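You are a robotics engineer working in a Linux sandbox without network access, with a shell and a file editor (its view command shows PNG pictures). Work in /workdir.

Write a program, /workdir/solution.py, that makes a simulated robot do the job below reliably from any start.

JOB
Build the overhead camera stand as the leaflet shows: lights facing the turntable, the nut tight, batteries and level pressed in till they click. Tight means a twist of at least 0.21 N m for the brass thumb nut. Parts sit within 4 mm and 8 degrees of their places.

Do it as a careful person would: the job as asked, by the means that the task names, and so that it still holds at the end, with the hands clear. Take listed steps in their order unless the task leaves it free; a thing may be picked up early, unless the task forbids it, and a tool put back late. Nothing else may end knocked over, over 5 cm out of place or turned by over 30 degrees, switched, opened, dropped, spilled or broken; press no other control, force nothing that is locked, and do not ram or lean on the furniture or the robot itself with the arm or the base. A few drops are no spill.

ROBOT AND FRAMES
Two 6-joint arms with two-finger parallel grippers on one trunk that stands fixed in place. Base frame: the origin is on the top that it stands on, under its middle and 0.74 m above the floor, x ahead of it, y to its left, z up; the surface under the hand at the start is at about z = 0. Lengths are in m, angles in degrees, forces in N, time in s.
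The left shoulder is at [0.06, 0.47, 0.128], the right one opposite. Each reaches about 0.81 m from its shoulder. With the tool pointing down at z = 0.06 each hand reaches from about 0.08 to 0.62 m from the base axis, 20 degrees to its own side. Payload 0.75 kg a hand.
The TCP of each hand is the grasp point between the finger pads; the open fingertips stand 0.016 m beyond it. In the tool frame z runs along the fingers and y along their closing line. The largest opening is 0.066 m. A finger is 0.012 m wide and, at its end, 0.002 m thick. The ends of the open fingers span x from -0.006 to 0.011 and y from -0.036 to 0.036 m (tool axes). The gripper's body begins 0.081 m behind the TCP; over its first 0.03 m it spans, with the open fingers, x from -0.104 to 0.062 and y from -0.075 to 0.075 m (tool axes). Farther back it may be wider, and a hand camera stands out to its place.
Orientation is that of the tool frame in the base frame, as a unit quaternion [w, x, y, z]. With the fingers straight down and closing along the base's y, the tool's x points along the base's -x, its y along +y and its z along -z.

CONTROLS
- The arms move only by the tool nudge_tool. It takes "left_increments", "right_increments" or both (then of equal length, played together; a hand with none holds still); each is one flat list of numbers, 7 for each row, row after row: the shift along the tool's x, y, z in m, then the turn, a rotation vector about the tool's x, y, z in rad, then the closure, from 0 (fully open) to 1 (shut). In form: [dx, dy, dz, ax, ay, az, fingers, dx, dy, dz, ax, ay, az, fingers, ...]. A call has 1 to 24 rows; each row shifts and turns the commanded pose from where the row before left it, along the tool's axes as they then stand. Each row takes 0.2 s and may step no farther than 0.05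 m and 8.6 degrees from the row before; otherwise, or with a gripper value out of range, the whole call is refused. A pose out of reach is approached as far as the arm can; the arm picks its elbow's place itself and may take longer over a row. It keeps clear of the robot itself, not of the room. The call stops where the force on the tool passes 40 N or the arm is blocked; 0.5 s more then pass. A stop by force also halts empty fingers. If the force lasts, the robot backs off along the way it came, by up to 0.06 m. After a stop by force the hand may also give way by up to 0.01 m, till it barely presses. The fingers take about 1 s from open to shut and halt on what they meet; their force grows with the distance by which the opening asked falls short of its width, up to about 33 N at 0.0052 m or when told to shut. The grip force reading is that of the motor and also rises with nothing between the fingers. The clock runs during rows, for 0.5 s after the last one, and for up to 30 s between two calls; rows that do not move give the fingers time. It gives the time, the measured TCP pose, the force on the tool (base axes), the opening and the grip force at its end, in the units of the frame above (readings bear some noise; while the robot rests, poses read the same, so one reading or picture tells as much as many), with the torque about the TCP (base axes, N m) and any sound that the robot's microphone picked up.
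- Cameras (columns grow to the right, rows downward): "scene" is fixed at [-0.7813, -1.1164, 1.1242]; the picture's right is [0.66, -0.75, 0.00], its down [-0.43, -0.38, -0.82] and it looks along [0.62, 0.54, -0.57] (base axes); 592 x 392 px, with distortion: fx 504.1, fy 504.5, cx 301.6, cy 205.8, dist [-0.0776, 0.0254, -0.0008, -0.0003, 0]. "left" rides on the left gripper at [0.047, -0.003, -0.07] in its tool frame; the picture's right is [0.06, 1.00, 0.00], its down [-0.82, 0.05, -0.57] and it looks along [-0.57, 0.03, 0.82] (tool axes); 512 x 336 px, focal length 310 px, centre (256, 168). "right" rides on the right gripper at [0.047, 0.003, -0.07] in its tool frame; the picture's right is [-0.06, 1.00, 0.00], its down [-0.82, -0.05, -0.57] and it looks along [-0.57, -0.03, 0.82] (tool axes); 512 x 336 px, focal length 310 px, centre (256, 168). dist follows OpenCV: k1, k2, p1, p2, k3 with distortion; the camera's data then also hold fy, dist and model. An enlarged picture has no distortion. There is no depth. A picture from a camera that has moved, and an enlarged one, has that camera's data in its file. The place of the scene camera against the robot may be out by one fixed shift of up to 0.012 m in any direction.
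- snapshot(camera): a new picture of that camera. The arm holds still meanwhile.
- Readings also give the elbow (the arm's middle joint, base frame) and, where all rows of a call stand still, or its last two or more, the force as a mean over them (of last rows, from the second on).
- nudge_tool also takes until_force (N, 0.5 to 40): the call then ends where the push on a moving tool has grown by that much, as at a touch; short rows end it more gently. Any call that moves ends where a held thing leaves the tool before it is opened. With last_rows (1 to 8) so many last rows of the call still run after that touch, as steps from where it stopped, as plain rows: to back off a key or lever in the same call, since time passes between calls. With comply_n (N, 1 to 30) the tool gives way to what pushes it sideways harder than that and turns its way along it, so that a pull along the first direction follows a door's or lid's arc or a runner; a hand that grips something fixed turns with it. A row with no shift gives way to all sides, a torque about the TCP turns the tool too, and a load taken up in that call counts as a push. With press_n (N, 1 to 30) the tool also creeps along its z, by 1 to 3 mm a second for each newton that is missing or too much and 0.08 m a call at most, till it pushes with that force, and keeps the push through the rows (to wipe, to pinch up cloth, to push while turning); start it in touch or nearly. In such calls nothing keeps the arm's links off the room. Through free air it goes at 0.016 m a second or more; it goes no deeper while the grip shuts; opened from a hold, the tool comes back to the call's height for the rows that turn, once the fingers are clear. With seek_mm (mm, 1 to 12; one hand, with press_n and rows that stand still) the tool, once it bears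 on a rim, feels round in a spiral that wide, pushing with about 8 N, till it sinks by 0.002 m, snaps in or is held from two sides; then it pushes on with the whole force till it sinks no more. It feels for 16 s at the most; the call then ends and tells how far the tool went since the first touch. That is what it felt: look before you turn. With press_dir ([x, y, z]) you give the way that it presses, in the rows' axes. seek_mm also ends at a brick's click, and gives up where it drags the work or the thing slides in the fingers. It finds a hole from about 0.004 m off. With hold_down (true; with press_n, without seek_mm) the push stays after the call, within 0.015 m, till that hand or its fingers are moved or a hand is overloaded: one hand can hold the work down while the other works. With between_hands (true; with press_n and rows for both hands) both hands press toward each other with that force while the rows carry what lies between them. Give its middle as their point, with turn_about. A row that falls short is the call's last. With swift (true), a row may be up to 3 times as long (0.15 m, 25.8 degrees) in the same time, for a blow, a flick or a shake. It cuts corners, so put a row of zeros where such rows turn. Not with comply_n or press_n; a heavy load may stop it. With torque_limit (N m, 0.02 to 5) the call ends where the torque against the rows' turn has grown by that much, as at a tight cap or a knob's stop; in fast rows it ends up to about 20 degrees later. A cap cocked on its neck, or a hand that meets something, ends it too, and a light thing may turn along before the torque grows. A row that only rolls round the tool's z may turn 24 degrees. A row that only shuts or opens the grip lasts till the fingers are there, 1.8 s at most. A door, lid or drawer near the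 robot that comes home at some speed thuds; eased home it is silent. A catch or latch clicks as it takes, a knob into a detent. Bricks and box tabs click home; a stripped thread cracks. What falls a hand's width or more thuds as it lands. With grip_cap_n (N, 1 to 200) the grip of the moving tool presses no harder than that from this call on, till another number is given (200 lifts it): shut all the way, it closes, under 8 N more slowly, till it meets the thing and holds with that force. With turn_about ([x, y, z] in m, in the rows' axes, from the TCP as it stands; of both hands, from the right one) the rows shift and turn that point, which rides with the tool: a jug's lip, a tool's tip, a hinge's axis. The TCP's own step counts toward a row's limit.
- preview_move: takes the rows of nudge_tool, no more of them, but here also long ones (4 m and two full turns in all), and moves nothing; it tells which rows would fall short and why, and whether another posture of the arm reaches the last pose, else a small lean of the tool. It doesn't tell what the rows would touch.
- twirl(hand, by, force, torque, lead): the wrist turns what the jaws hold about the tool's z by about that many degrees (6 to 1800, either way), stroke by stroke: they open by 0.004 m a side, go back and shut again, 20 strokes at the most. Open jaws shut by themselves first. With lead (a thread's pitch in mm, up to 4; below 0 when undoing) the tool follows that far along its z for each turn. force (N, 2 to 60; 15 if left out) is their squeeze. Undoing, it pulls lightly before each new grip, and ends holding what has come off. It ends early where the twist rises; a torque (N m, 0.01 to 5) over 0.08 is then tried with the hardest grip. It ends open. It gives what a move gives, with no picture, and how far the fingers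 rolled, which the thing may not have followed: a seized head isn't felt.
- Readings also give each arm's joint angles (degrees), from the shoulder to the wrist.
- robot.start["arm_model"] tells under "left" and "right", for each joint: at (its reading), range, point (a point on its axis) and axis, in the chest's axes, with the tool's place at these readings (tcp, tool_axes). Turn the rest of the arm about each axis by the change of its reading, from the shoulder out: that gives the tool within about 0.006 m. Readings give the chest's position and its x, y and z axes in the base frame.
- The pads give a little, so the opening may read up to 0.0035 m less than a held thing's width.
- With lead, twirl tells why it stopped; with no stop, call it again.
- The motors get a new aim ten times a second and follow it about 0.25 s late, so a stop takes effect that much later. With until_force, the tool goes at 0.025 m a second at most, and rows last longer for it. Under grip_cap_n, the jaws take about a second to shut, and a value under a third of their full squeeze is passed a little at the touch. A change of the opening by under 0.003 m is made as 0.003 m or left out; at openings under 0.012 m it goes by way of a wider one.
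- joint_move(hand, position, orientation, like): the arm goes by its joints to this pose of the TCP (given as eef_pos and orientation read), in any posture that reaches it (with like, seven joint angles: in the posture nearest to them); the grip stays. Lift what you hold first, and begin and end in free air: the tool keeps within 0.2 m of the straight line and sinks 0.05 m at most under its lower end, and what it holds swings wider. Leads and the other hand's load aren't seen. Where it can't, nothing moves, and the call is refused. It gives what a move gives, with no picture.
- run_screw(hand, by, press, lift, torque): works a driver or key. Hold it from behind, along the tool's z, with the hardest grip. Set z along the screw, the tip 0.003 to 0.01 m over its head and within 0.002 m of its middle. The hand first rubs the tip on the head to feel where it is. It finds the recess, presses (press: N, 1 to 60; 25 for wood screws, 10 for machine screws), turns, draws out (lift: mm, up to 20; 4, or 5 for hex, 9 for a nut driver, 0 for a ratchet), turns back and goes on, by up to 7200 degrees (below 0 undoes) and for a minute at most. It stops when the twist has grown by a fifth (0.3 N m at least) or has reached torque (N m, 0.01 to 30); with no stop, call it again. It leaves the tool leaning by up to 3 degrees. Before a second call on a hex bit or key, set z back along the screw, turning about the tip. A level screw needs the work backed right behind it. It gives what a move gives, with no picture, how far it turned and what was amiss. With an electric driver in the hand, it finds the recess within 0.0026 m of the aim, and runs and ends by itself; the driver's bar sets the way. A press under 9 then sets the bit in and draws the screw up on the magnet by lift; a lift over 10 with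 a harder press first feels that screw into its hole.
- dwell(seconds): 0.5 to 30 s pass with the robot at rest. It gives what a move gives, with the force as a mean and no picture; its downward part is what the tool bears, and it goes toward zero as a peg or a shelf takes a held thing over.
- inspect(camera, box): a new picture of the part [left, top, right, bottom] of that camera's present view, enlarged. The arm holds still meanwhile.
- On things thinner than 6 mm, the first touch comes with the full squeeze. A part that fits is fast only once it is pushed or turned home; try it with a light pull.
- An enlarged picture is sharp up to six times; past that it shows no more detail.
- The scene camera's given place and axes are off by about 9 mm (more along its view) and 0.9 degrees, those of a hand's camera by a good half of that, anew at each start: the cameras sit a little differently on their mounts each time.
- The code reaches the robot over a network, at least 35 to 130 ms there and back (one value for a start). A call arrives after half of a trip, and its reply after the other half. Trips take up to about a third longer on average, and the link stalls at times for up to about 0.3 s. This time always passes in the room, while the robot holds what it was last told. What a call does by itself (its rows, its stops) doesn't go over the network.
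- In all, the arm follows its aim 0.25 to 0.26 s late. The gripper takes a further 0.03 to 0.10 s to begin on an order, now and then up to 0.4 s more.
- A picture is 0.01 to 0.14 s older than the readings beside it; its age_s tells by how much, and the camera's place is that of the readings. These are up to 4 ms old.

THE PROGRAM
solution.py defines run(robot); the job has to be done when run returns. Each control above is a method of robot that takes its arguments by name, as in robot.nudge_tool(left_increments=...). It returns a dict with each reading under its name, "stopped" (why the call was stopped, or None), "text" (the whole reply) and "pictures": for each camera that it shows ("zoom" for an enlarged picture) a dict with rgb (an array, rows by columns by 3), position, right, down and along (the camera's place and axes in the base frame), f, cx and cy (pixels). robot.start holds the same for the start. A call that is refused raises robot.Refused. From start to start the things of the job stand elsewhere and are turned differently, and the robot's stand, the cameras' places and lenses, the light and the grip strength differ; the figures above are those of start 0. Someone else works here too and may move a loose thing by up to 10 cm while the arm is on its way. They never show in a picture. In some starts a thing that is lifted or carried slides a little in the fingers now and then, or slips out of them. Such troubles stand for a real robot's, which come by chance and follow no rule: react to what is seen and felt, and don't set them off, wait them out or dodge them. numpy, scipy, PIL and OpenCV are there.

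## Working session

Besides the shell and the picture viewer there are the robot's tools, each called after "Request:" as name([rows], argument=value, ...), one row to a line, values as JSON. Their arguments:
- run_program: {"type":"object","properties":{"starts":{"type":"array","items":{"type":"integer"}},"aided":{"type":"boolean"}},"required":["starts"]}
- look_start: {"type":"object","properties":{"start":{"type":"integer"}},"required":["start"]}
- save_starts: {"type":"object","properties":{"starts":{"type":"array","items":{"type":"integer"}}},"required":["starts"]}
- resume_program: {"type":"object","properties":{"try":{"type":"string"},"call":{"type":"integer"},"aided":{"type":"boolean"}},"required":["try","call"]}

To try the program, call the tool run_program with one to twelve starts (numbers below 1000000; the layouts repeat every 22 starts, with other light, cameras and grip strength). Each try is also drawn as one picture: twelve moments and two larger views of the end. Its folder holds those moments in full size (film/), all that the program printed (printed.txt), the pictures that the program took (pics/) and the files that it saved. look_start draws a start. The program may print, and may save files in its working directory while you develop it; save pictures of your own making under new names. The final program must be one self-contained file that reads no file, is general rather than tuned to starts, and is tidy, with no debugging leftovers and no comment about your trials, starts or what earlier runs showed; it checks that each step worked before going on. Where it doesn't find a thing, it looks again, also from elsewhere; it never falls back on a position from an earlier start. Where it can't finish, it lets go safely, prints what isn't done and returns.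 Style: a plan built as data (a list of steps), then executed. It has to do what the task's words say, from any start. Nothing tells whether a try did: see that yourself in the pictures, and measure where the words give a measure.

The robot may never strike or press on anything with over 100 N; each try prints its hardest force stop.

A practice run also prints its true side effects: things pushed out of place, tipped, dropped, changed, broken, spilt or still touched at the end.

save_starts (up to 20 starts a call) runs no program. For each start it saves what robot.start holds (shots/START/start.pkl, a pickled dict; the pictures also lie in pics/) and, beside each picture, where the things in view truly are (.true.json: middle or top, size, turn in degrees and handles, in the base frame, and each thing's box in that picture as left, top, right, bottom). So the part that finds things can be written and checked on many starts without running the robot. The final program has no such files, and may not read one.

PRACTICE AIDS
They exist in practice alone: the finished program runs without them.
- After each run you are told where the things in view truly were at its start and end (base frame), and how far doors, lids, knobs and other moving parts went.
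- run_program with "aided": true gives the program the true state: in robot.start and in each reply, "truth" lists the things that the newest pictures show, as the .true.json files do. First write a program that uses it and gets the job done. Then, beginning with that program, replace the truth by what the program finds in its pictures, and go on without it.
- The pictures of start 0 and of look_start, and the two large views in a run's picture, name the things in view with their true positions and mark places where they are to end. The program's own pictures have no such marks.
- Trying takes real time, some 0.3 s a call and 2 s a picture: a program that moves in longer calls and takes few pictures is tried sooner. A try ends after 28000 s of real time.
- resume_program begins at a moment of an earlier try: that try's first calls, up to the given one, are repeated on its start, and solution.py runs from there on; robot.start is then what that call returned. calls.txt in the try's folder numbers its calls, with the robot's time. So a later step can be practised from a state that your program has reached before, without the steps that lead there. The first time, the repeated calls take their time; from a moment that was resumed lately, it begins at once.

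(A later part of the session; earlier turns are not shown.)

```bash
cd /workdir; ls; wc -l src/*; ls runs | tail -30
```

```text
pics
runs
shots
solution.py
src
start0
tools
    90 src/a_geometry.py
    50 src/b_kinematics.py
   272 src/c_shapes.py
   152 src/d_parts.py
   268 src/e_vision.py
   209 src/f_arm.py
   237 src/g_cell.py
   395 src/h_find.py
     1 src/head.txt
   173 src/i_route.py
   194 src/j_survey.py
   248 src/k_skills.py
   110 src/l_nut.py
   143 src/m_mend.py
    24 src/p_plan.py
   127 src/q_run.py
  2693 total
027_start3
027_start5
028_start0
028_start1
028_start11
028_start2
028_start4
028_start6
028_start7
028_start8
028_start9
029_start22
029_start23
029_start24
029_start25
029_start26
029_start28
029_start32
029_start7
029_start9
031_start44
031_start45
031_start46
031_start47
031_start48
031_start49
031_start50
031_start51
031_start52
031_start53
```

```bash
cd /workdir; cat src/head.txt src/a_geometry.py src/b_kinematics.py src/c_shapes.py src/d_parts.py
```

```text
"""Builds the overhead camera stand. Lengths are in mm, angles in degrees."""
from collections import Counter, namedtuple
from copy import copy
from functools import cached_property
from itertools import islice, product

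import cv2
import numpy as np
from scipy.ndimage import label
from scipy.optimize import least_squares
from scipy.sparse.csgraph import dijkstra
from scipy.spatial import cKDTree
from scipy.spatial.transform import Rotation

# ---------------------------------------------------------------- rigid motions (mm, degrees)

DEG = np.pi / 180
UP = np.array([0.0, 0.0, 1.0])


def unit(v):
    return v / np.maximum(np.linalg.norm(v, axis=-1, keepdims=True), 1e-12)


def grid(*axes):
    """All combinations of the given values, one to a row."""
    return np.stack(np.meshgrid(*axes, indexing="ij"), -1).reshape(-1, len(axes)).astype(float)


def shift(x=0.0, y=0.0, z=0.0):
    pose = np.zeros(np.broadcast(x, y, z).shape + (4, 4)) + np.eye(4)
    pose[..., 0, 3], pose[..., 1, 3], pose[..., 2, 3] = x, y, z
    return pose


def turn(axis, degrees):
    """A turn about the axis 'x', 'y' or 'z'."""
    j, k = {"x": (1, 2), "y": (2, 0), "z": (0, 1)}[axis]
    angle = np.asarray(degrees) * DEG
    pose = np.zeros(angle.shape + (4, 4)) + np.eye(4)
    pose[..., j, j] = pose[..., k, k] = np.cos(angle)
    pose[..., k, j], pose[..., j, k] = np.sin(angle), -np.sin(angle)
    return pose


def motion(step):
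    """The pose for a shift step[:3] and a rotation vector step[3:]."""
    step = np.asarray(step, float)
    pose = shift(*step.T[:3])
    pose[..., :3, :3] = Rotation.from_rotvec(step[..., 3:], degrees=True).as_matrix()
    return pose


def step_of(pose):
    """The inverse of motion()."""
    return np.concatenate([pose[..., :3, 3], Rotation.from_matrix(pose[..., :3, :3]).as_rotvec(degrees=True)], -1)


def inverse(pose):
    back = np.zeros_like(pose) + np.eye(4)
    back[..., :3, :3] = np.swapaxes(pose[..., :3, :3], -1, -2)
    back[..., :3, 3:] = -back[..., :3, :3] @ pose[..., :3, 3:]
    return back


def carry(pose, points):
    offset = pose[..., None, :3, 3] if np.ndim(points) > 1 else pose[..., :3, 3]
    return points @ np.swapaxes(pose[..., :3, :3], -1, -2) + offset


def gap_between(a, b):
    """Distance and angle between poses."""
    cos = (np.sum(a[..., :3, :3] * b[..., :3, :3], (-2, -1)) - 1) / 2
    return np.linalg.norm((a - b)[..., :3, 3], axis=-1), np.arccos(np.clip(cos, -1, 1)) / DEG


def heading(pose):
    return np.arctan2(pose[..., 1, 0], pose[..., 0, 0]) / DEG


def lean(pose):
    return np.arccos(np.clip(pose[..., 2, 2], -1, 1)) / DEG


def adjoint(pose):
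    """Maps a small step in a frame's own axes to the same step in the outer frame."""
    rot, (x, y, z) = pose[:3, :3], pose[:3, 3]
    out = np.zeros((6, 6))
    out[:3, :3] = out[3:, 3:] = rot
    out[:3, 3:] = np.array([[0, -z, y], [z, 0, -x], [-y, x, 0]]) @ rot * DEG
    return out
# ---------------------------------------------------------------- arm kinematics

UPPER_ARM, ELBOW_OFFSET, FOREARM, HAND_LENGTH = 300.0, 60.0, 300.0, 200.0
LINKS = shift(x=[0, 0, ELBOW_OFFSET, 0, 0, 0], z=[0, 0, UPPER_ARM, FOREARM, 0, 0])
DOWN = turn("y", 180)


def pose_from_reading(reading, hand):
    w, x, y, z = reading[hand + "_orientation"]
    pose = shift(*np.array(reading[hand + "_eef_pos"]) * 1000)
    pose[:3, :3] = Rotation.from_quat([x, y, z, w]).as_matrix()
    return pose


class Kinematics:
    """Six joints: waist, shoulder, elbow, forearm roll, wrist pitch and wrist roll."""

    def __init__(self, start, hand):
        model = start["arm_model"][hand]
        self.shoulder = (np.array(start["chest position"]) + model["point"][1]) * 1000
        self.sense = np.array([model["axis"][0][2], 1, 1] * 2)[[0, 1, 2, 3, 4, 0]]
        self.limits = np.array(model["range"])[[0, 1, 3, 4, 5, 6]]

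    def chain(self, joints):
        """The frames after each joint, and last the tool's."""
        pose, frames = shift(*self.shoulder), []
        for link, axis, angle in zip(LINKS, "zyyzyz", np.moveaxis(joints * self.sense, -1, 0)):
            pose = pose @ link @ turn(axis, angle)
            frames.append(pose)
        return frames + [pose @ shift(z=HAND_LENGTH)]

    def forward(self, joints):
        return self.chain(joints)[-1]

    def solve(self, pose):
        """The joints for tool poses, with the elbow up and the wrist bent forward; stretched where out of reach."""
        x, y, z = np.moveaxis(pose[..., :3, 3] - HAND_LENGTH * pose[..., :3, 2] - self.shoulder, -1, 0)
        upper, crook = np.hypot(UPPER_ARM, ELBOW_OFFSET), np.arctan2(ELBOW_OFFSET, UPPER_ARM)
        bend = np.arccos(np.clip((x * x + y * y + z * z - upper ** 2 - FOREARM ** 2) / (2 * upper * FOREARM), -1, 1))
        rise = np.arctan2(np.hypot(x, y), z) - np.arctan2(FOREARM * np.sin(bend), upper + FOREARM * np.cos(bend))
        wrist = inverse(turn("z", np.arctan2(y, x) / DEG) @ turn("y", (rise + bend) / DEG)) @ pose
        angles = [np.arctan2(y, x), rise - crook, bend + crook, np.arctan2(wrist[..., 1, 2], wrist[..., 0, 2]),
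                  np.arccos(np.clip(wrist[..., 2, 2], -1, 1)), np.arctan2(wrist[..., 2, 1], -wrist[..., 2, 0])]
        return np.stack(angles, -1) / DEG * self.sense

    def leeway(self, joints):
        """Degrees left to the nearest joint stop, stretched elbow or straight wrist."""
        low = np.maximum(self.limits[:, 0], [-150, -180, 22, -110, 14, -180])
        high = np.minimum(self.limits[:, 1], [150, 180, 180, 110, 180, 180])
        return np.min(np.minimum(joints - low, high - joints) * [1, 1, 0.5, 1, 0.5, 1], -1)
# ---------------------------------------------------------------- solids and their edges

Edges = namedtuple("Edges", "point along face_a face_b fillet line length")


def join_edges(parts):
    lines = np.cumsum([0] + [e.line.max(initial=-1) + 1 for e in parts])
    parts = [e._replace(line=e.line + first) for e, first in zip(parts, lines)]
    return Edges(*(np.concatenate(field) for field in zip(*parts)))


def pick_edges(edges, keep):
    return Edges(*(field[keep] for field in edges))


def straight_edge(start, end, face_a, face_b, fillet, spacing):
    length = np.linalg.norm(end - start)
    count = int(np.clip(round(length / spacing + 0.013), 3, 120))
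    share = (np.arange(count)[:, None] + 0.5) / count
    ones = np.ones((count, 1))
    return Edges(start + share * (end - start), ones * unit(end - start), ones * face_a, ones * face_b,
                 np.full(count, float(fillet)), np.zeros(count, int), np.full(count, length / count))


class Solid:
    """A convex prism between two outlines, or an upright cylinder, less its holes."""

    def __init__(self, low, high, radius=0.0, holes=(), fillet=0.0):
        self.low, self.high = np.array(low, float), np.array(high, float)
        self.radius, self.holes, self.fillet = radius, holes, fillet
        if radius:
            self.normals = np.array([[0, 0, -1.0], [0, 0, 1.0]])
            self.offsets = np.array([-self.low[2], self.high[2]])
            return
        low, high = self.low, self.high
        ahead = np.roll(low, -1, 0) + np.roll(high, -1, 0) - low - high
        normals = np.vstack([np.cross(ahead, high - low), np.cross(low[1] - low[0], low[2] - low[1]),
                             np.cross(high[1] - high[0], high[2] - high[1])])
        anchors = np.vstack([low, low[:1], high[:1]])
        outward = np.sign(np.sum(normals * (anchors - (low + high).mean(0) / 2), 1))
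        self.normals = unit(normals) * outward[:, None]
        self.offsets = np.sum(self.normals * anchors, 1)

    def outside(self, points):
        """Roughly how far points lie outside, holes not counted; below zero inside."""
        depth = (points @ self.normals.T - self.offsets).max(-1)
        if self.radius:
            depth = np.maximum(depth, np.linalg.norm(points[..., :2] - self.low[:2], axis=-1) - self.radius)
        return depth

    def distance(self, points):
        depth = self.outside(points)
        for hole in self.holes:
            depth = np.maximum(depth, -hole.outside(points))
        return depth

    def span(self, starts, rays):
        """Where rays enter and leave, in ray lengths."""
        rate = rays @ self.normals.T
        rate[np.abs(rate) < 1e-9] = 1e-9
        cross = (self.offsets - starts @ self.normals.T) / rate
        enter, leave = np.where(rate < 0, cross, -9).max(1), np.where(rate > 0, cross, 9).min(1)
        if self.radius:
            off, flat = starts[:, :2] - self.low[:2], rays[:, :2]
            a, b = np.sum(flat * flat, 1) + 1e-9, np.sum(off * flat, 1)
            square = b * b - a * (np.sum(off * off, 1) - self.radius ** 2)
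            root = np.sqrt(np.maximum(square, 0))
            enter = np.maximum(enter, np.where(square > 0, (-b - root) / a, 9))
            leave = np.minimum(leave, (-b + root) / a)
        return enter, leave

    def meets(self, starts, rays):
        """The share of each ray after which it meets the solid; 1 where it doesn't."""
        enter, leave = self.span(starts, rays)
        enter, leave = np.maximum(enter, 0), np.minimum(leave, 1)
        for hole in self.holes:
            first, last = hole.span(starts, rays)
            enter = np.where(first < enter + 2e-4, np.maximum(enter, last), enter)
        return np.where(leave > enter + 2e-4, enter, 1)

    def edges(self, spacing):
        if self.radius:
            count = 8 * max(3, round(2 * np.pi * self.radius / spacing / 8))
            angle = 2 * np.pi * (np.arange(count) + 0.5) / count
            out = np.c_[np.cos(angle), np.sin(angle), np.zeros(count)]
            return [Edges(end + self.radius * out, np.cross([0, 0, 1], out), out, np.tile(cap, (count, 1)),
                          np.full(count, float(self.fillet)), np.arange(count) * 8 // count,
                          np.full(count, 2 * np.pi * self.radius / count))
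                    for end, cap in zip((self.low, self.high), self.normals)]
        found, sides = [], len(self.low)
        for i in range(sides):
            j = (i + 1) % sides
            for start, end, other in ((self.low[i], self.low[j], sides), (self.high[i], self.high[j], sides + 1),
                                      (self.low[j], self.high[j], j)):
                found.append(straight_edge(start, end, self.normals[i], self.normals[other], self.fillet, spacing))
        return found

    def hole_edges(self, spacing):
        """The rims and inner corners of the holes."""
        found = []
        for hole in self.holes:
            low, high = hole.low.copy(), hole.high.copy()
            low[..., 2] = np.maximum(low[..., 2], self.low[..., 2].min())
            high[..., 2] = np.minimum(high[..., 2], self.high[..., 2].max())
            found += Solid(low, high, hole.radius).edges(spacing)
        return found

    def flanks(self, eye, spacing):
        """A cylinder's two outline edges as seen from eye."""
        off = np.r_[eye[:2] - self.low[:2], 0]
        away = np.linalg.norm(off)
        if away < 1.05 * self.radius:
            return []
        cos = self.radius / away
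        outs = [cos * off / away + side * np.sqrt(1 - cos ** 2) * np.cross([0, 0, 1], off / away) for side in (-1, 1)]
        return [straight_edge(self.low + self.radius * out, self.high + self.radius * out, out, out, 0, spacing)
                for out in outs]


def prism(outline, z, at=(0, 0), yaw=0, **more):
    place = shift(*at) @ turn("z", yaw)
    return Solid(*(carry(place, np.c_[outline, np.full(len(outline), level)]) for level in z), **more)


def box(wide, deep, z, **more):
    return prism(np.array([[-1, -1], [1, -1], [1, 1], [-1, 1]]) * [wide / 2, deep / 2], z, **more)


def taper(low, high, **more):
    """A solid between two level rectangles, each given as (x from, x to, y from, y to, z)."""
    return Solid(*([[x0, y0, z], [x1, y0, z], [x1, y1, z], [x0, y1, z]] for x0, x1, y0, y1, z in (low, high)), **more)


def cylinder(diameter, z, at=(0, 0), **more):
    return Solid([*at, z[0]], [*at, z[1]], diameter / 2, **more)


def pocket(block, wide, deep, z, lead_in=0.0, **place):
    """Solids for block(z, holes) with an open-topped pocket whose mouth is chamfered by lead_in."""
    low, floor, top = z
    hole = box(wide, deep, (floor, top + 9), **place)
    if not lead_in:
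        return [block((low, top), [hole])]
    throat = box(wide, deep, (top - lead_in, top), **place)
    mouth = box(wide + 2 * lead_in, deep + 2 * lead_in, (top - lead_in, top), **place)
    return [block((low, top - lead_in), [hole]), block((top - lead_in, top), [Solid(throat.low, mouth.high)])]


def socket(wide, deep, wall, z, lead_in=0.0, **place):
    """A pocket with walls round it, from z[0] up to z[-1]."""
    def block(span, holes):
        return box(wide + 2 * wall, deep + 2 * wall, span, holes=holes, **place)
    return pocket(block, wide, deep, (z[0], z[-2], z[-1]), lead_in, **place)


def mark(solid):
    """The outline of a solid's top, as a line drawn on a flat face."""
    edges = join_edges(solid.edges(1.0)[1::3])
    return edges._replace(face_a=edges.face_b)


class Shape:
    """A union of solids, with the points of its true edges."""

    def __init__(self, *solids, spacing=1.0, marks=()):
        self.solids, self.spacing = solids, spacing
        self.candidates = join_edges([e for s in solids for e in s.edges(spacing) + s.hole_edges(spacing)])
        self.edges = self.true_edges(self.candidates)
        if marks:
            self.edges = join_edges([self.edges, *marks])
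        self.low, self.high = self.candidates.point.min(0), self.candidates.point.max(0)
        self.middle, self.reach = (self.low + self.high) / 2, np.linalg.norm(self.high - self.low) / 2
        self.corners = grid(*zip(self.low, self.high))

    def box_distance(self, points):
        x, y, z = np.moveaxis(np.maximum(self.low - points, points - self.high), -1, 0)
        most = np.maximum(np.maximum(x, y), z)
        return np.where(most < 0, most, np.sqrt(np.maximum(x, 0) ** 2 + np.maximum(y, 0) ** 2 + np.maximum(z, 0) ** 2))

    def distance(self, points):
        return np.min([s.distance(points) for s in self.solids], 0)

    def true_edges(self, edges):
        """Keeps the points where the union has a corner, and gives them that corner's outward faces."""
        angle = np.arange(24) * 15 * DEG
        first, second = edges.face_a, np.cross(edges.along, edges.face_a)

        def around(by):
            return first * np.cos(by)[..., None] + second * np.sin(by)[..., None]

        filled = np.array([self.distance(edges.point + 0.15 * around(a + 7.5 * DEG)) < 0 for a in angle]).T
        begins, ends = filled & ~np.roll(filled, 1, 1), ~filled & np.roll(filled, 1, 1)
        edges = edges._replace(face_a=around(angle[begins.argmax(1)] - 90 * DEG),
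                               face_b=around(angle[ends.argmax(1)] + 90 * DEG),
                               fillet=np.where(filled.sum(1) < 8, edges.fillet, 0))
        keep = (begins.sum(1) == 1) & (np.abs(filled.sum(1) - 12) > 1)
        keep[cKDTree(edges.point).query_pairs(0.02, output_type="ndarray")[:, 1]] = False
        return pick_edges(edges, keep)

    def facing(self, eye):
        """The edges that face eye, moved to where their rounding makes them appear, and which are outlines."""
        edges = join_edges([self.edges] + [e for s in self.solids if s.radius for e in s.flanks(eye, self.spacing)])
        ray = unit(eye - edges.point)
        sees_a, sees_b = np.sum(ray * edges.face_a, 1) > -1e-6, np.sum(ray * edges.face_b, 1) > -1e-6
        outline = (sees_a != sees_b) | (np.sum(edges.face_a * edges.face_b, 1) > 0.999)
        out = edges.face_a + edges.face_b
        across = unit(np.cross(ray, edges.along))
        across *= np.sign(np.sum(across * out, 1))[:, None]
        surface = np.where(outline[:, None], across, unit(out))
        shown = edges.point + edges.fillet[:, None] * (surface - out)
        return edges, shown, outline, sees_a | sees_b

    def meets(self, starts, rays):
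        met = np.ones(len(starts))
        share = np.clip(np.sum((self.middle - starts) * rays, 1) / np.sum(rays * rays, 1), 0, 1)
        near = np.linalg.norm(starts + share[:, None] * rays - self.middle, axis=1) < self.reach
        if near.any():
            met[near] = np.min([s.meets(starts[near], rays[near]) for s in self.solids], 0)
        return met

    def blocks(self, starts, rays):
        return self.meets(starts, rays) < 1

    @cached_property
    def patches(self):
        """Points spread over the surface, and for each the area that it stands for, as an outward vector."""
        size, points, areas = self.high - self.low, [], []
        counts = np.ceil(size / np.sqrt(size @ np.roll(size, 1) / 70))
        for axis in np.vstack([np.eye(3), -np.eye(3)]):
            cells = np.where(axis, 1, counts)
            starts = self.low + size * ((grid(*map(np.arange, cells)) + 0.5) / cells + axis)
            met = self.meets(starts, np.tile(-2 * axis * size, (len(starts), 1)))
            points += list((starts - 2 * met[:, None] * axis * size)[met < 1])
            areas += [axis * np.prod(np.where(axis, 1, size / cells))] * np.sum(met < 1)
        return np.array(points), np.array(areas)


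class Cloud:
    """Points that stand for a moving body; it reaches pad beyond them."""

    def __init__(self, points, pad):
        self.points, self.pad = points, pad
        self.middle = (points.min(0) + points.max(0)) / 2
        self.reach = np.linalg.norm(points - self.middle, axis=1).max() + pad


def skin(solid, spacing, pad):
    """A cloud over the faces of a four-sided solid."""
    corners = np.array([solid.low, solid.high])[:, [0, 1, 3, 2]].reshape(2, 2, 2, 3)
    lengths = [np.linalg.norm(np.diff(corners, axis=k), axis=-1).max() for k in range(3)]
    share = grid(*(np.linspace(0, 1, int(length / spacing) + 2) for length in lengths))
    share = share[np.any(share % 1 == 0, 1)]
    return Cloud(np.einsum("in,jn,kn,ijkc->nc", *([1 - s, s] for s in share.T), corners), pad)


def room_between(movers, obstacles, room):
    """Lowers room to the clearances between (cloud, poses) and (shape, pose or poses); below zero they collide."""
    middles = np.stack([carry(poses, cloud.middle) for cloud, poses in movers], 1)
    reaches = np.array([cloud.reach for cloud, _ in movers])
    for shape, pose in obstacles:
        back = inverse(pose)
        beyond = shape.box_distance(carry(back, middles)) - reaches
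        for k in np.flatnonzero(np.any(beyond < room[:, None], 0)):
            (cloud, poses), near = movers[k], (beyond[:, k] < room) & (room > -5)
            if near.any():
                points = carry((back[near] if back.ndim > 2 else back) @ poses[near], cloud.points)
                gaps = shape.box_distance(points)
                close = gaps < room[near, None] + cloud.pad
                if close.any():
                    gaps[close] = np.maximum(gaps[close], shape.distance(points[close]))
                    room[near] = np.minimum(room[near], gaps.min(1) - cloud.pad)
    return room
# ---------------------------------------------------------------- the robot's links

PAD, TIP = np.array([[3.6, 0.0, 11.0], [3.6, 0.0, 15.6]])
TIP_EDGES = {-1: TIP + [4.8, 0, 0], 1: TIP - [4.8, 0, 0]}  # the lower edge of the fingers' end, for each sense of tilt
WIDEST = 66.0
FINGER_CUTS = [(-20, 20, 6, 24, -81), (-29, 29, 6, 24, -54), (-17.8, 17.9, 4.4, 21.2, -30),
               (-7.6, 12.1, 1.6, 9.3, -2), (-1.2, 8.5, -0.1, 1.9, 15.6)]


def finger(side):
    cuts = [(x0, x1, side * y0, side * y1, z) for x0, x1, y0, y1, z in FINGER_CUTS]
    return Shape(*map(taper, cuts, cuts[1:]))


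FINGERS = {side: finger(side) for side in (-1, 1)}
HAND = Shape(box(44, 150, (-105, -78)), box(56, 56, (-165, -105)), box(84, 48, (-140, -86), at=(-66, 0)),
             box(42, 30, (-105, -68), at=(42, 0)), box(60, 80, (-225, -165)), spacing=8)
LOWER_ARM = Shape(box(40, 40, (40, 170)), box(60, 80, (170, 325)), box(70, 90, (-40, 40)), spacing=8)
TOP_ARM = Shape(box(30, 30, (70, 270)), box(50, 80, (-40, 70)), box(100, 90, (270, 330), at=(35, 0)), spacing=8)
FOOT = Shape(cylinder(120, (0, 75)), cylinder(205, (0, 14)), box(110, 110, (0, 70), at=(-140, 0)), spacing=8)
MAST = Shape(cylinder(105, (0, 105)), taper((-20, 30, -22, 22, 90), (-180, -130, -22, 22, 560)),
             box(130, 130, (540, 760), at=(-120, 0)), spacing=8)
FINGER_CLOUDS = {side: list(map(skin, shape.solids, (14, 11, 7, 4), (5, 3, 1, 0))) for side, shape in FINGERS.items()}
HAND_CLOUDS = [skin(solid, 16, 7) for solid in HAND.solids]
LOWER_ARM_CLOUDS = [skin(solid, 24, 12) for solid in LOWER_ARM.solids]
TOP_ARM_CLOUDS = [skin(solid, 24, 12) for solid in TOP_ARM.solids[::2]]


def hand_clouds(hands, gap):
    """(cloud, poses) for tool poses: of the hand's body, and of the fingers."""
    return ([(cloud, hands) for cloud in HAND_CLOUDS],
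            [(cloud, hands @ shift(y=side * gap / 2)) for side in FINGERS for cloud in FINGER_CLOUDS[side]])


def opening(width):
    return np.minimum(width + 13, WIDEST)


# ---------------------------------------------------------------- the parts, each upright as it is built in

# A paint is a mean and a spread of brightness, warmth and greenness, as logarithms relative to the table's colour.
BEIGE = (-0.02, 0.0, 0.004), (0.24, 0.02, 0.012)
SLATE = (-0.38, -0.22, -0.033), (0.22, 0.022, 0.012)
BLACK = (-1.25, -0.15, -0.033), (0.3, 0.055, 0.02)
WHITE = (-0.05, -0.095, -0.017), (0.35, 0.025, 0.012)
STEEL = (-0.35, -0.1, -0.012), (0.4, 0.08, 0.018)
WOOD = (-0.48, 0.38, 0.02), (0.22, 0.08, 0.022)
SKY = (-0.45, -0.48, 0.0), (0.33, 0.08, 0.02)
ORANGE = (-0.65, 0.86, -0.06), (0.35, 0.18, 0.04)
TEAL = (-0.5, -0.68, 0.24), (0.3, 0.14, 0.055)
BLUE = (-0.65, -0.8, -0.06), (0.3, 0.15, 0.025)
BRASS = (-0.4, 0.82, 0.27), (0.5, 0.24, 0.06)
SCREEN = (-0.6, -0.39, -0.03), (0.25, 0.055, 0.015)
BRASS_GLARE = (0.35, 0.35, 0.2), (0.2, 0.18, 0.06)
LIME = (-0.2, 0.46, 0.45), (0.28, 0.15, 0.11)
LIME_GLARE = (0.2, 0.06, 0.15), (0.15, 0.1, 0.06)

ACROSS = {"x": turn("z", 90), "y": np.eye(4), "z": turn("x", 90)}


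def grips(across, width, pads, cost=0.0, tilts=range(-180, 180, 15), short=0.0):
    """(tool pose, width, cost) for jaws that close along an axis at each of the pad points, or short of them."""
    return [(shift(*pad) @ ACROSS[across] @ DOWN @ turn("y", tilt) @ turn("z", flip) @ shift(*-PAD - short * UP),
             width, cost + 0.4 * rank) for rank, pad in enumerate(pads) for tilt in tilts for flip in (0, 180)]


class Kind:
    """A kind of thing. It looks the same after each of its twins; it may be set down in each of its rests."""

    def __init__(self, name, paints, shape, folds=1, holds=(), rests=(np.eye(4),), either_end=False):
        self.name, self.paints, self.shape, self.tumbles = name, paints, shape, bool(holds)
        self.twins = turn("z", np.arange(folds) * 360 / folds)
        if either_end:
            self.twins = np.concatenate([self.twins, self.twins @ shift(z=shape.high[2]) @ turn("y", 180)])
        self.rests = [self.resting(rest) for rest in rests]
        points = shape.edges.point
        self.cloud = Cloud(points[np.unique(np.round(points / 8), axis=0, return_index=True)[1]], 3)
        if holds:
            poses, widths, costs = map(np.array, zip(*holds))
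            room = room_between(sum(hand_clouds(poses, opening(widths)), []), [(shape, np.eye(4))], np.full(len(holds), 6.0))
            self.grips, self.widths, self.grip_costs = poses[room > 1], widths[room > 1], (costs + (6 - room) / 15)[room > 1]

    def resting(self, rotation):
        """The pose in which it stands on the table's origin, so turned."""
        x, y, _ = carry(rotation, self.shape.middle)
        return shift(-x, -y, -carry(rotation, self.shape.edges.point)[:, 2].min()) @ rotation


def sheet_of(name, paint, wide, high):
    pads = [(x * (wide / 2 - 9), 0, high - drop) for drop, across in ((8, (0, 1, -1)), (30, (1, -1))) for x in across]
    by_edges = [grip for slant in range(-30, 31, 15) for grip in grips(
        "x", wide, [(0, 0, share * high) for share in (0.5, 0.65, 0.35)], 3, [90 + slant], 4 + 0.09 * abs(slant))]
    return Kind(name, [paint], Shape(box(wide, 4, (0, high), fillet=0.4)), 2,
                grips("y", 4, pads, tilts=range(-120, 121, 15)) + by_edges, rests=(), either_end=True)


LYING = turn("x", 90)
PIN, PLATE_TOP = (0, -27.5), 11
BASE = Kind("stand base", [SLATE, BLACK], Shape(
    box(299.4, 204.4, (3, 11), fillet=0.3), cylinder(10, (11, 17), at=PIN),
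    *socket(20.65, 20.65, 2.95, (11, 61), 1.5, at=(0, 77.5)),
    *(solid for side in (-1, 1) for solid in socket(12.75, 12.75, 2.85, (11, 36), 1.5, at=(side * 125, -27.5))
      + socket(61.9, 5.1, 2.95, (11, 25), 1.5, at=(side * 72, 52.5), yaw=-side * 35)),
    spacing=1.5, marks=[mark(cylinder(6, (17, 19), at=PIN))]), rests=())
TURNTABLE = Kind("turntable", [WHITE], Shape(
    cylinder(110, (10, 28), holes=[cylinder(103.6, (13, 40))], fillet=0.3), cylinder(30, (0, 10)), spacing=1.5),
    24, grips("y", 3.2, [(0, 53.4, 20)], tilts=range(-30, 31, 15)) + grips("y", 30, [(0, 0, 2.5)], 1, (150, 165, 180)))
WHITE_CARD = sheet_of("white bounce card", WHITE, 60, 85)
BLACK_CARD = sheet_of("black bounce card", BLACK, 60, 85)
DIFFUSER = sheet_of("daylight diffuser", SKY, 48, 64)
POST = Kind("light post", [STEEL], Shape(box(12, 12, (0, 80), fillet=0.7)), 4,
            grips("y", 12, [(0, 0, z) for z in (62, 42, 22, 8)], short=2.5), rests=[LYING], either_end=True)
LIGHT = Kind("panel light", [ORANGE], Shape(
    box(56, 26, (0, 50), fillet=0.6), *socket(31.3, 15.05, 2.9, (0, 12, 36), 1.5, at=(0, -23.5)),
    box(56.4, 8.4, (0, 5.2), at=(0, 17.2)),
    *(solid for side in (-1, 1) for solid in (box(2.4, 3.8, (5.2, 40), at=(side * 27, 16.9)),
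                                              box(7.9, 2.6, (5.2, 40), at=(side * 24.25, 20.1))))),
    1, grips("x", 56, [(0, -1, 28)]) + grips("z", 50, [(0, 0, 25)], 1))
BATTERY = Kind("light battery", [TEAL], Shape(box(30, 14, (0, 56), fillet=1)), 2,
               grips("x", 30, [(0, 0, 43), (0, 0, 28)], short=2.5) + grips("y", 14, [(0, 0, 43)], 2)
               + grips("z", 56, [(0, 0, 28)], 3, short=2.5),
               rests=[np.eye(4), LYING], either_end=True)
COLUMN = Kind("camera column", [STEEL], Shape(
    box(20, 20, (0, 161.5), fillet=0.8), box(14.2, 14.2, (161.5, 172.6), fillet=0.5),
    cylinder(7.8, (172.6, 187), fillet=0.8)), 4, grips("y", 20, [(0, 0, z) for z in (142, 110, 80)]), rests=[LYING])
BRACKET = Kind("camera arm", [BLUE], Shape(
    box(30, 96, (0, 12), at=(0, 32), holes=[box(14.75, 14.75, (-1, 30))]),
    cylinder(25, (12, 17), at=(0, 50), holes=[cylinder(18.95, (0, 30), at=(0, 50))]),
    *(box(64, 50, z, at=(0, 105), holes=[cylinder(bore, (-1, 30), at=(0, 105))])
      for z, bore in (((0, 10.5), 31.6), ((10.5, 12), 35.2))),
    *socket(57.6, 39.5, 2.85, (12, 18), 1.5, at=(0, 105))), 1,
    grips("x", 30, [(0, 64, 6), (0, 32, 6)], short=2) + grips("z", 12, [(0, 24, 6), (0, 71, 6)], 3))
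NUT_FLATS = 27
NUT = Kind("brass thumb nut", [BRASS, BRASS_GLARE], Shape(
    prism(14 * turn("z", np.arange(15, 360, 30))[:, :2, 0], (5, 16), holes=[cylinder(8.5, (-1, 20))]),
    cylinder(18, (0, 5), holes=[cylinder(8.5, (-1, 20))]), spacing=0.7), 12,
    grips("y", NUT_FLATS, [(0, 0, 10.5)]) + grips("y", NUT_FLATS, [(0, 0, 8)], 1, range(-180, 180, 30)),
    rests=[np.eye(4), LYING])
CAMERA = Kind("small camera", [BLACK, SCREEN], Shape(
    box(56, 38, (22, 50), fillet=2), cylinder(28.7, (0, 22)),
    marks=[mark(cylinder(12.6, (49, 50))), mark(box(44.9, 29.3, (49, 50)))]), 2,
    grips("y", 38, [(0, 0, 38)]) + grips("x", 56, [(0, 0, 38)], 0.6) + grips("z", 50, [(0, 0, 25)], 3),
    rests=[np.eye(4), LYING, turn("y", 90)])
LEVEL = Kind("bubble level", [LIME, LIME_GLARE], Shape(
    cylinder(18, (0, 16), fillet=1), spacing=0.7, marks=[mark(cylinder(ring, (15, 16))) for ring in (8.15, 4.04)]),
    12, grips("y", 18, [(0, 0, 11.5)]) + grips("y", 18, [(0, 0, 8)], 1, range(-180, 180, 30)), rests=[np.eye(4), LYING])
BLOCK = Kind("post block", [WOOD], Shape(box(160, 60, (0, 30), holes=[
    box(hole, hole, (6, 40), at=(x, 0)) for x, hole in ((-55, 16.8), (0, 24.9), (55, 16.8))]), spacing=1.5), 2)
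RACK = Kind("card rack", [WOOD], Shape(box(80, 170, (0, 26), holes=[
    box(wide, 8, (6, 40), at=(0, y)) for y, wide in ((-66, 52.5), (-22, 52.5), (22, 63.8), (66, 63.8))]), spacing=1.5))
LEAFLET = Kind("leaflet", [WHITE], Shape(taper((-210, 210, 0, 3, 0), (-210, 210, 135, 138, 265)),
                                         box(420, 180, (0, 2), at=(0, 93)), spacing=4))
```

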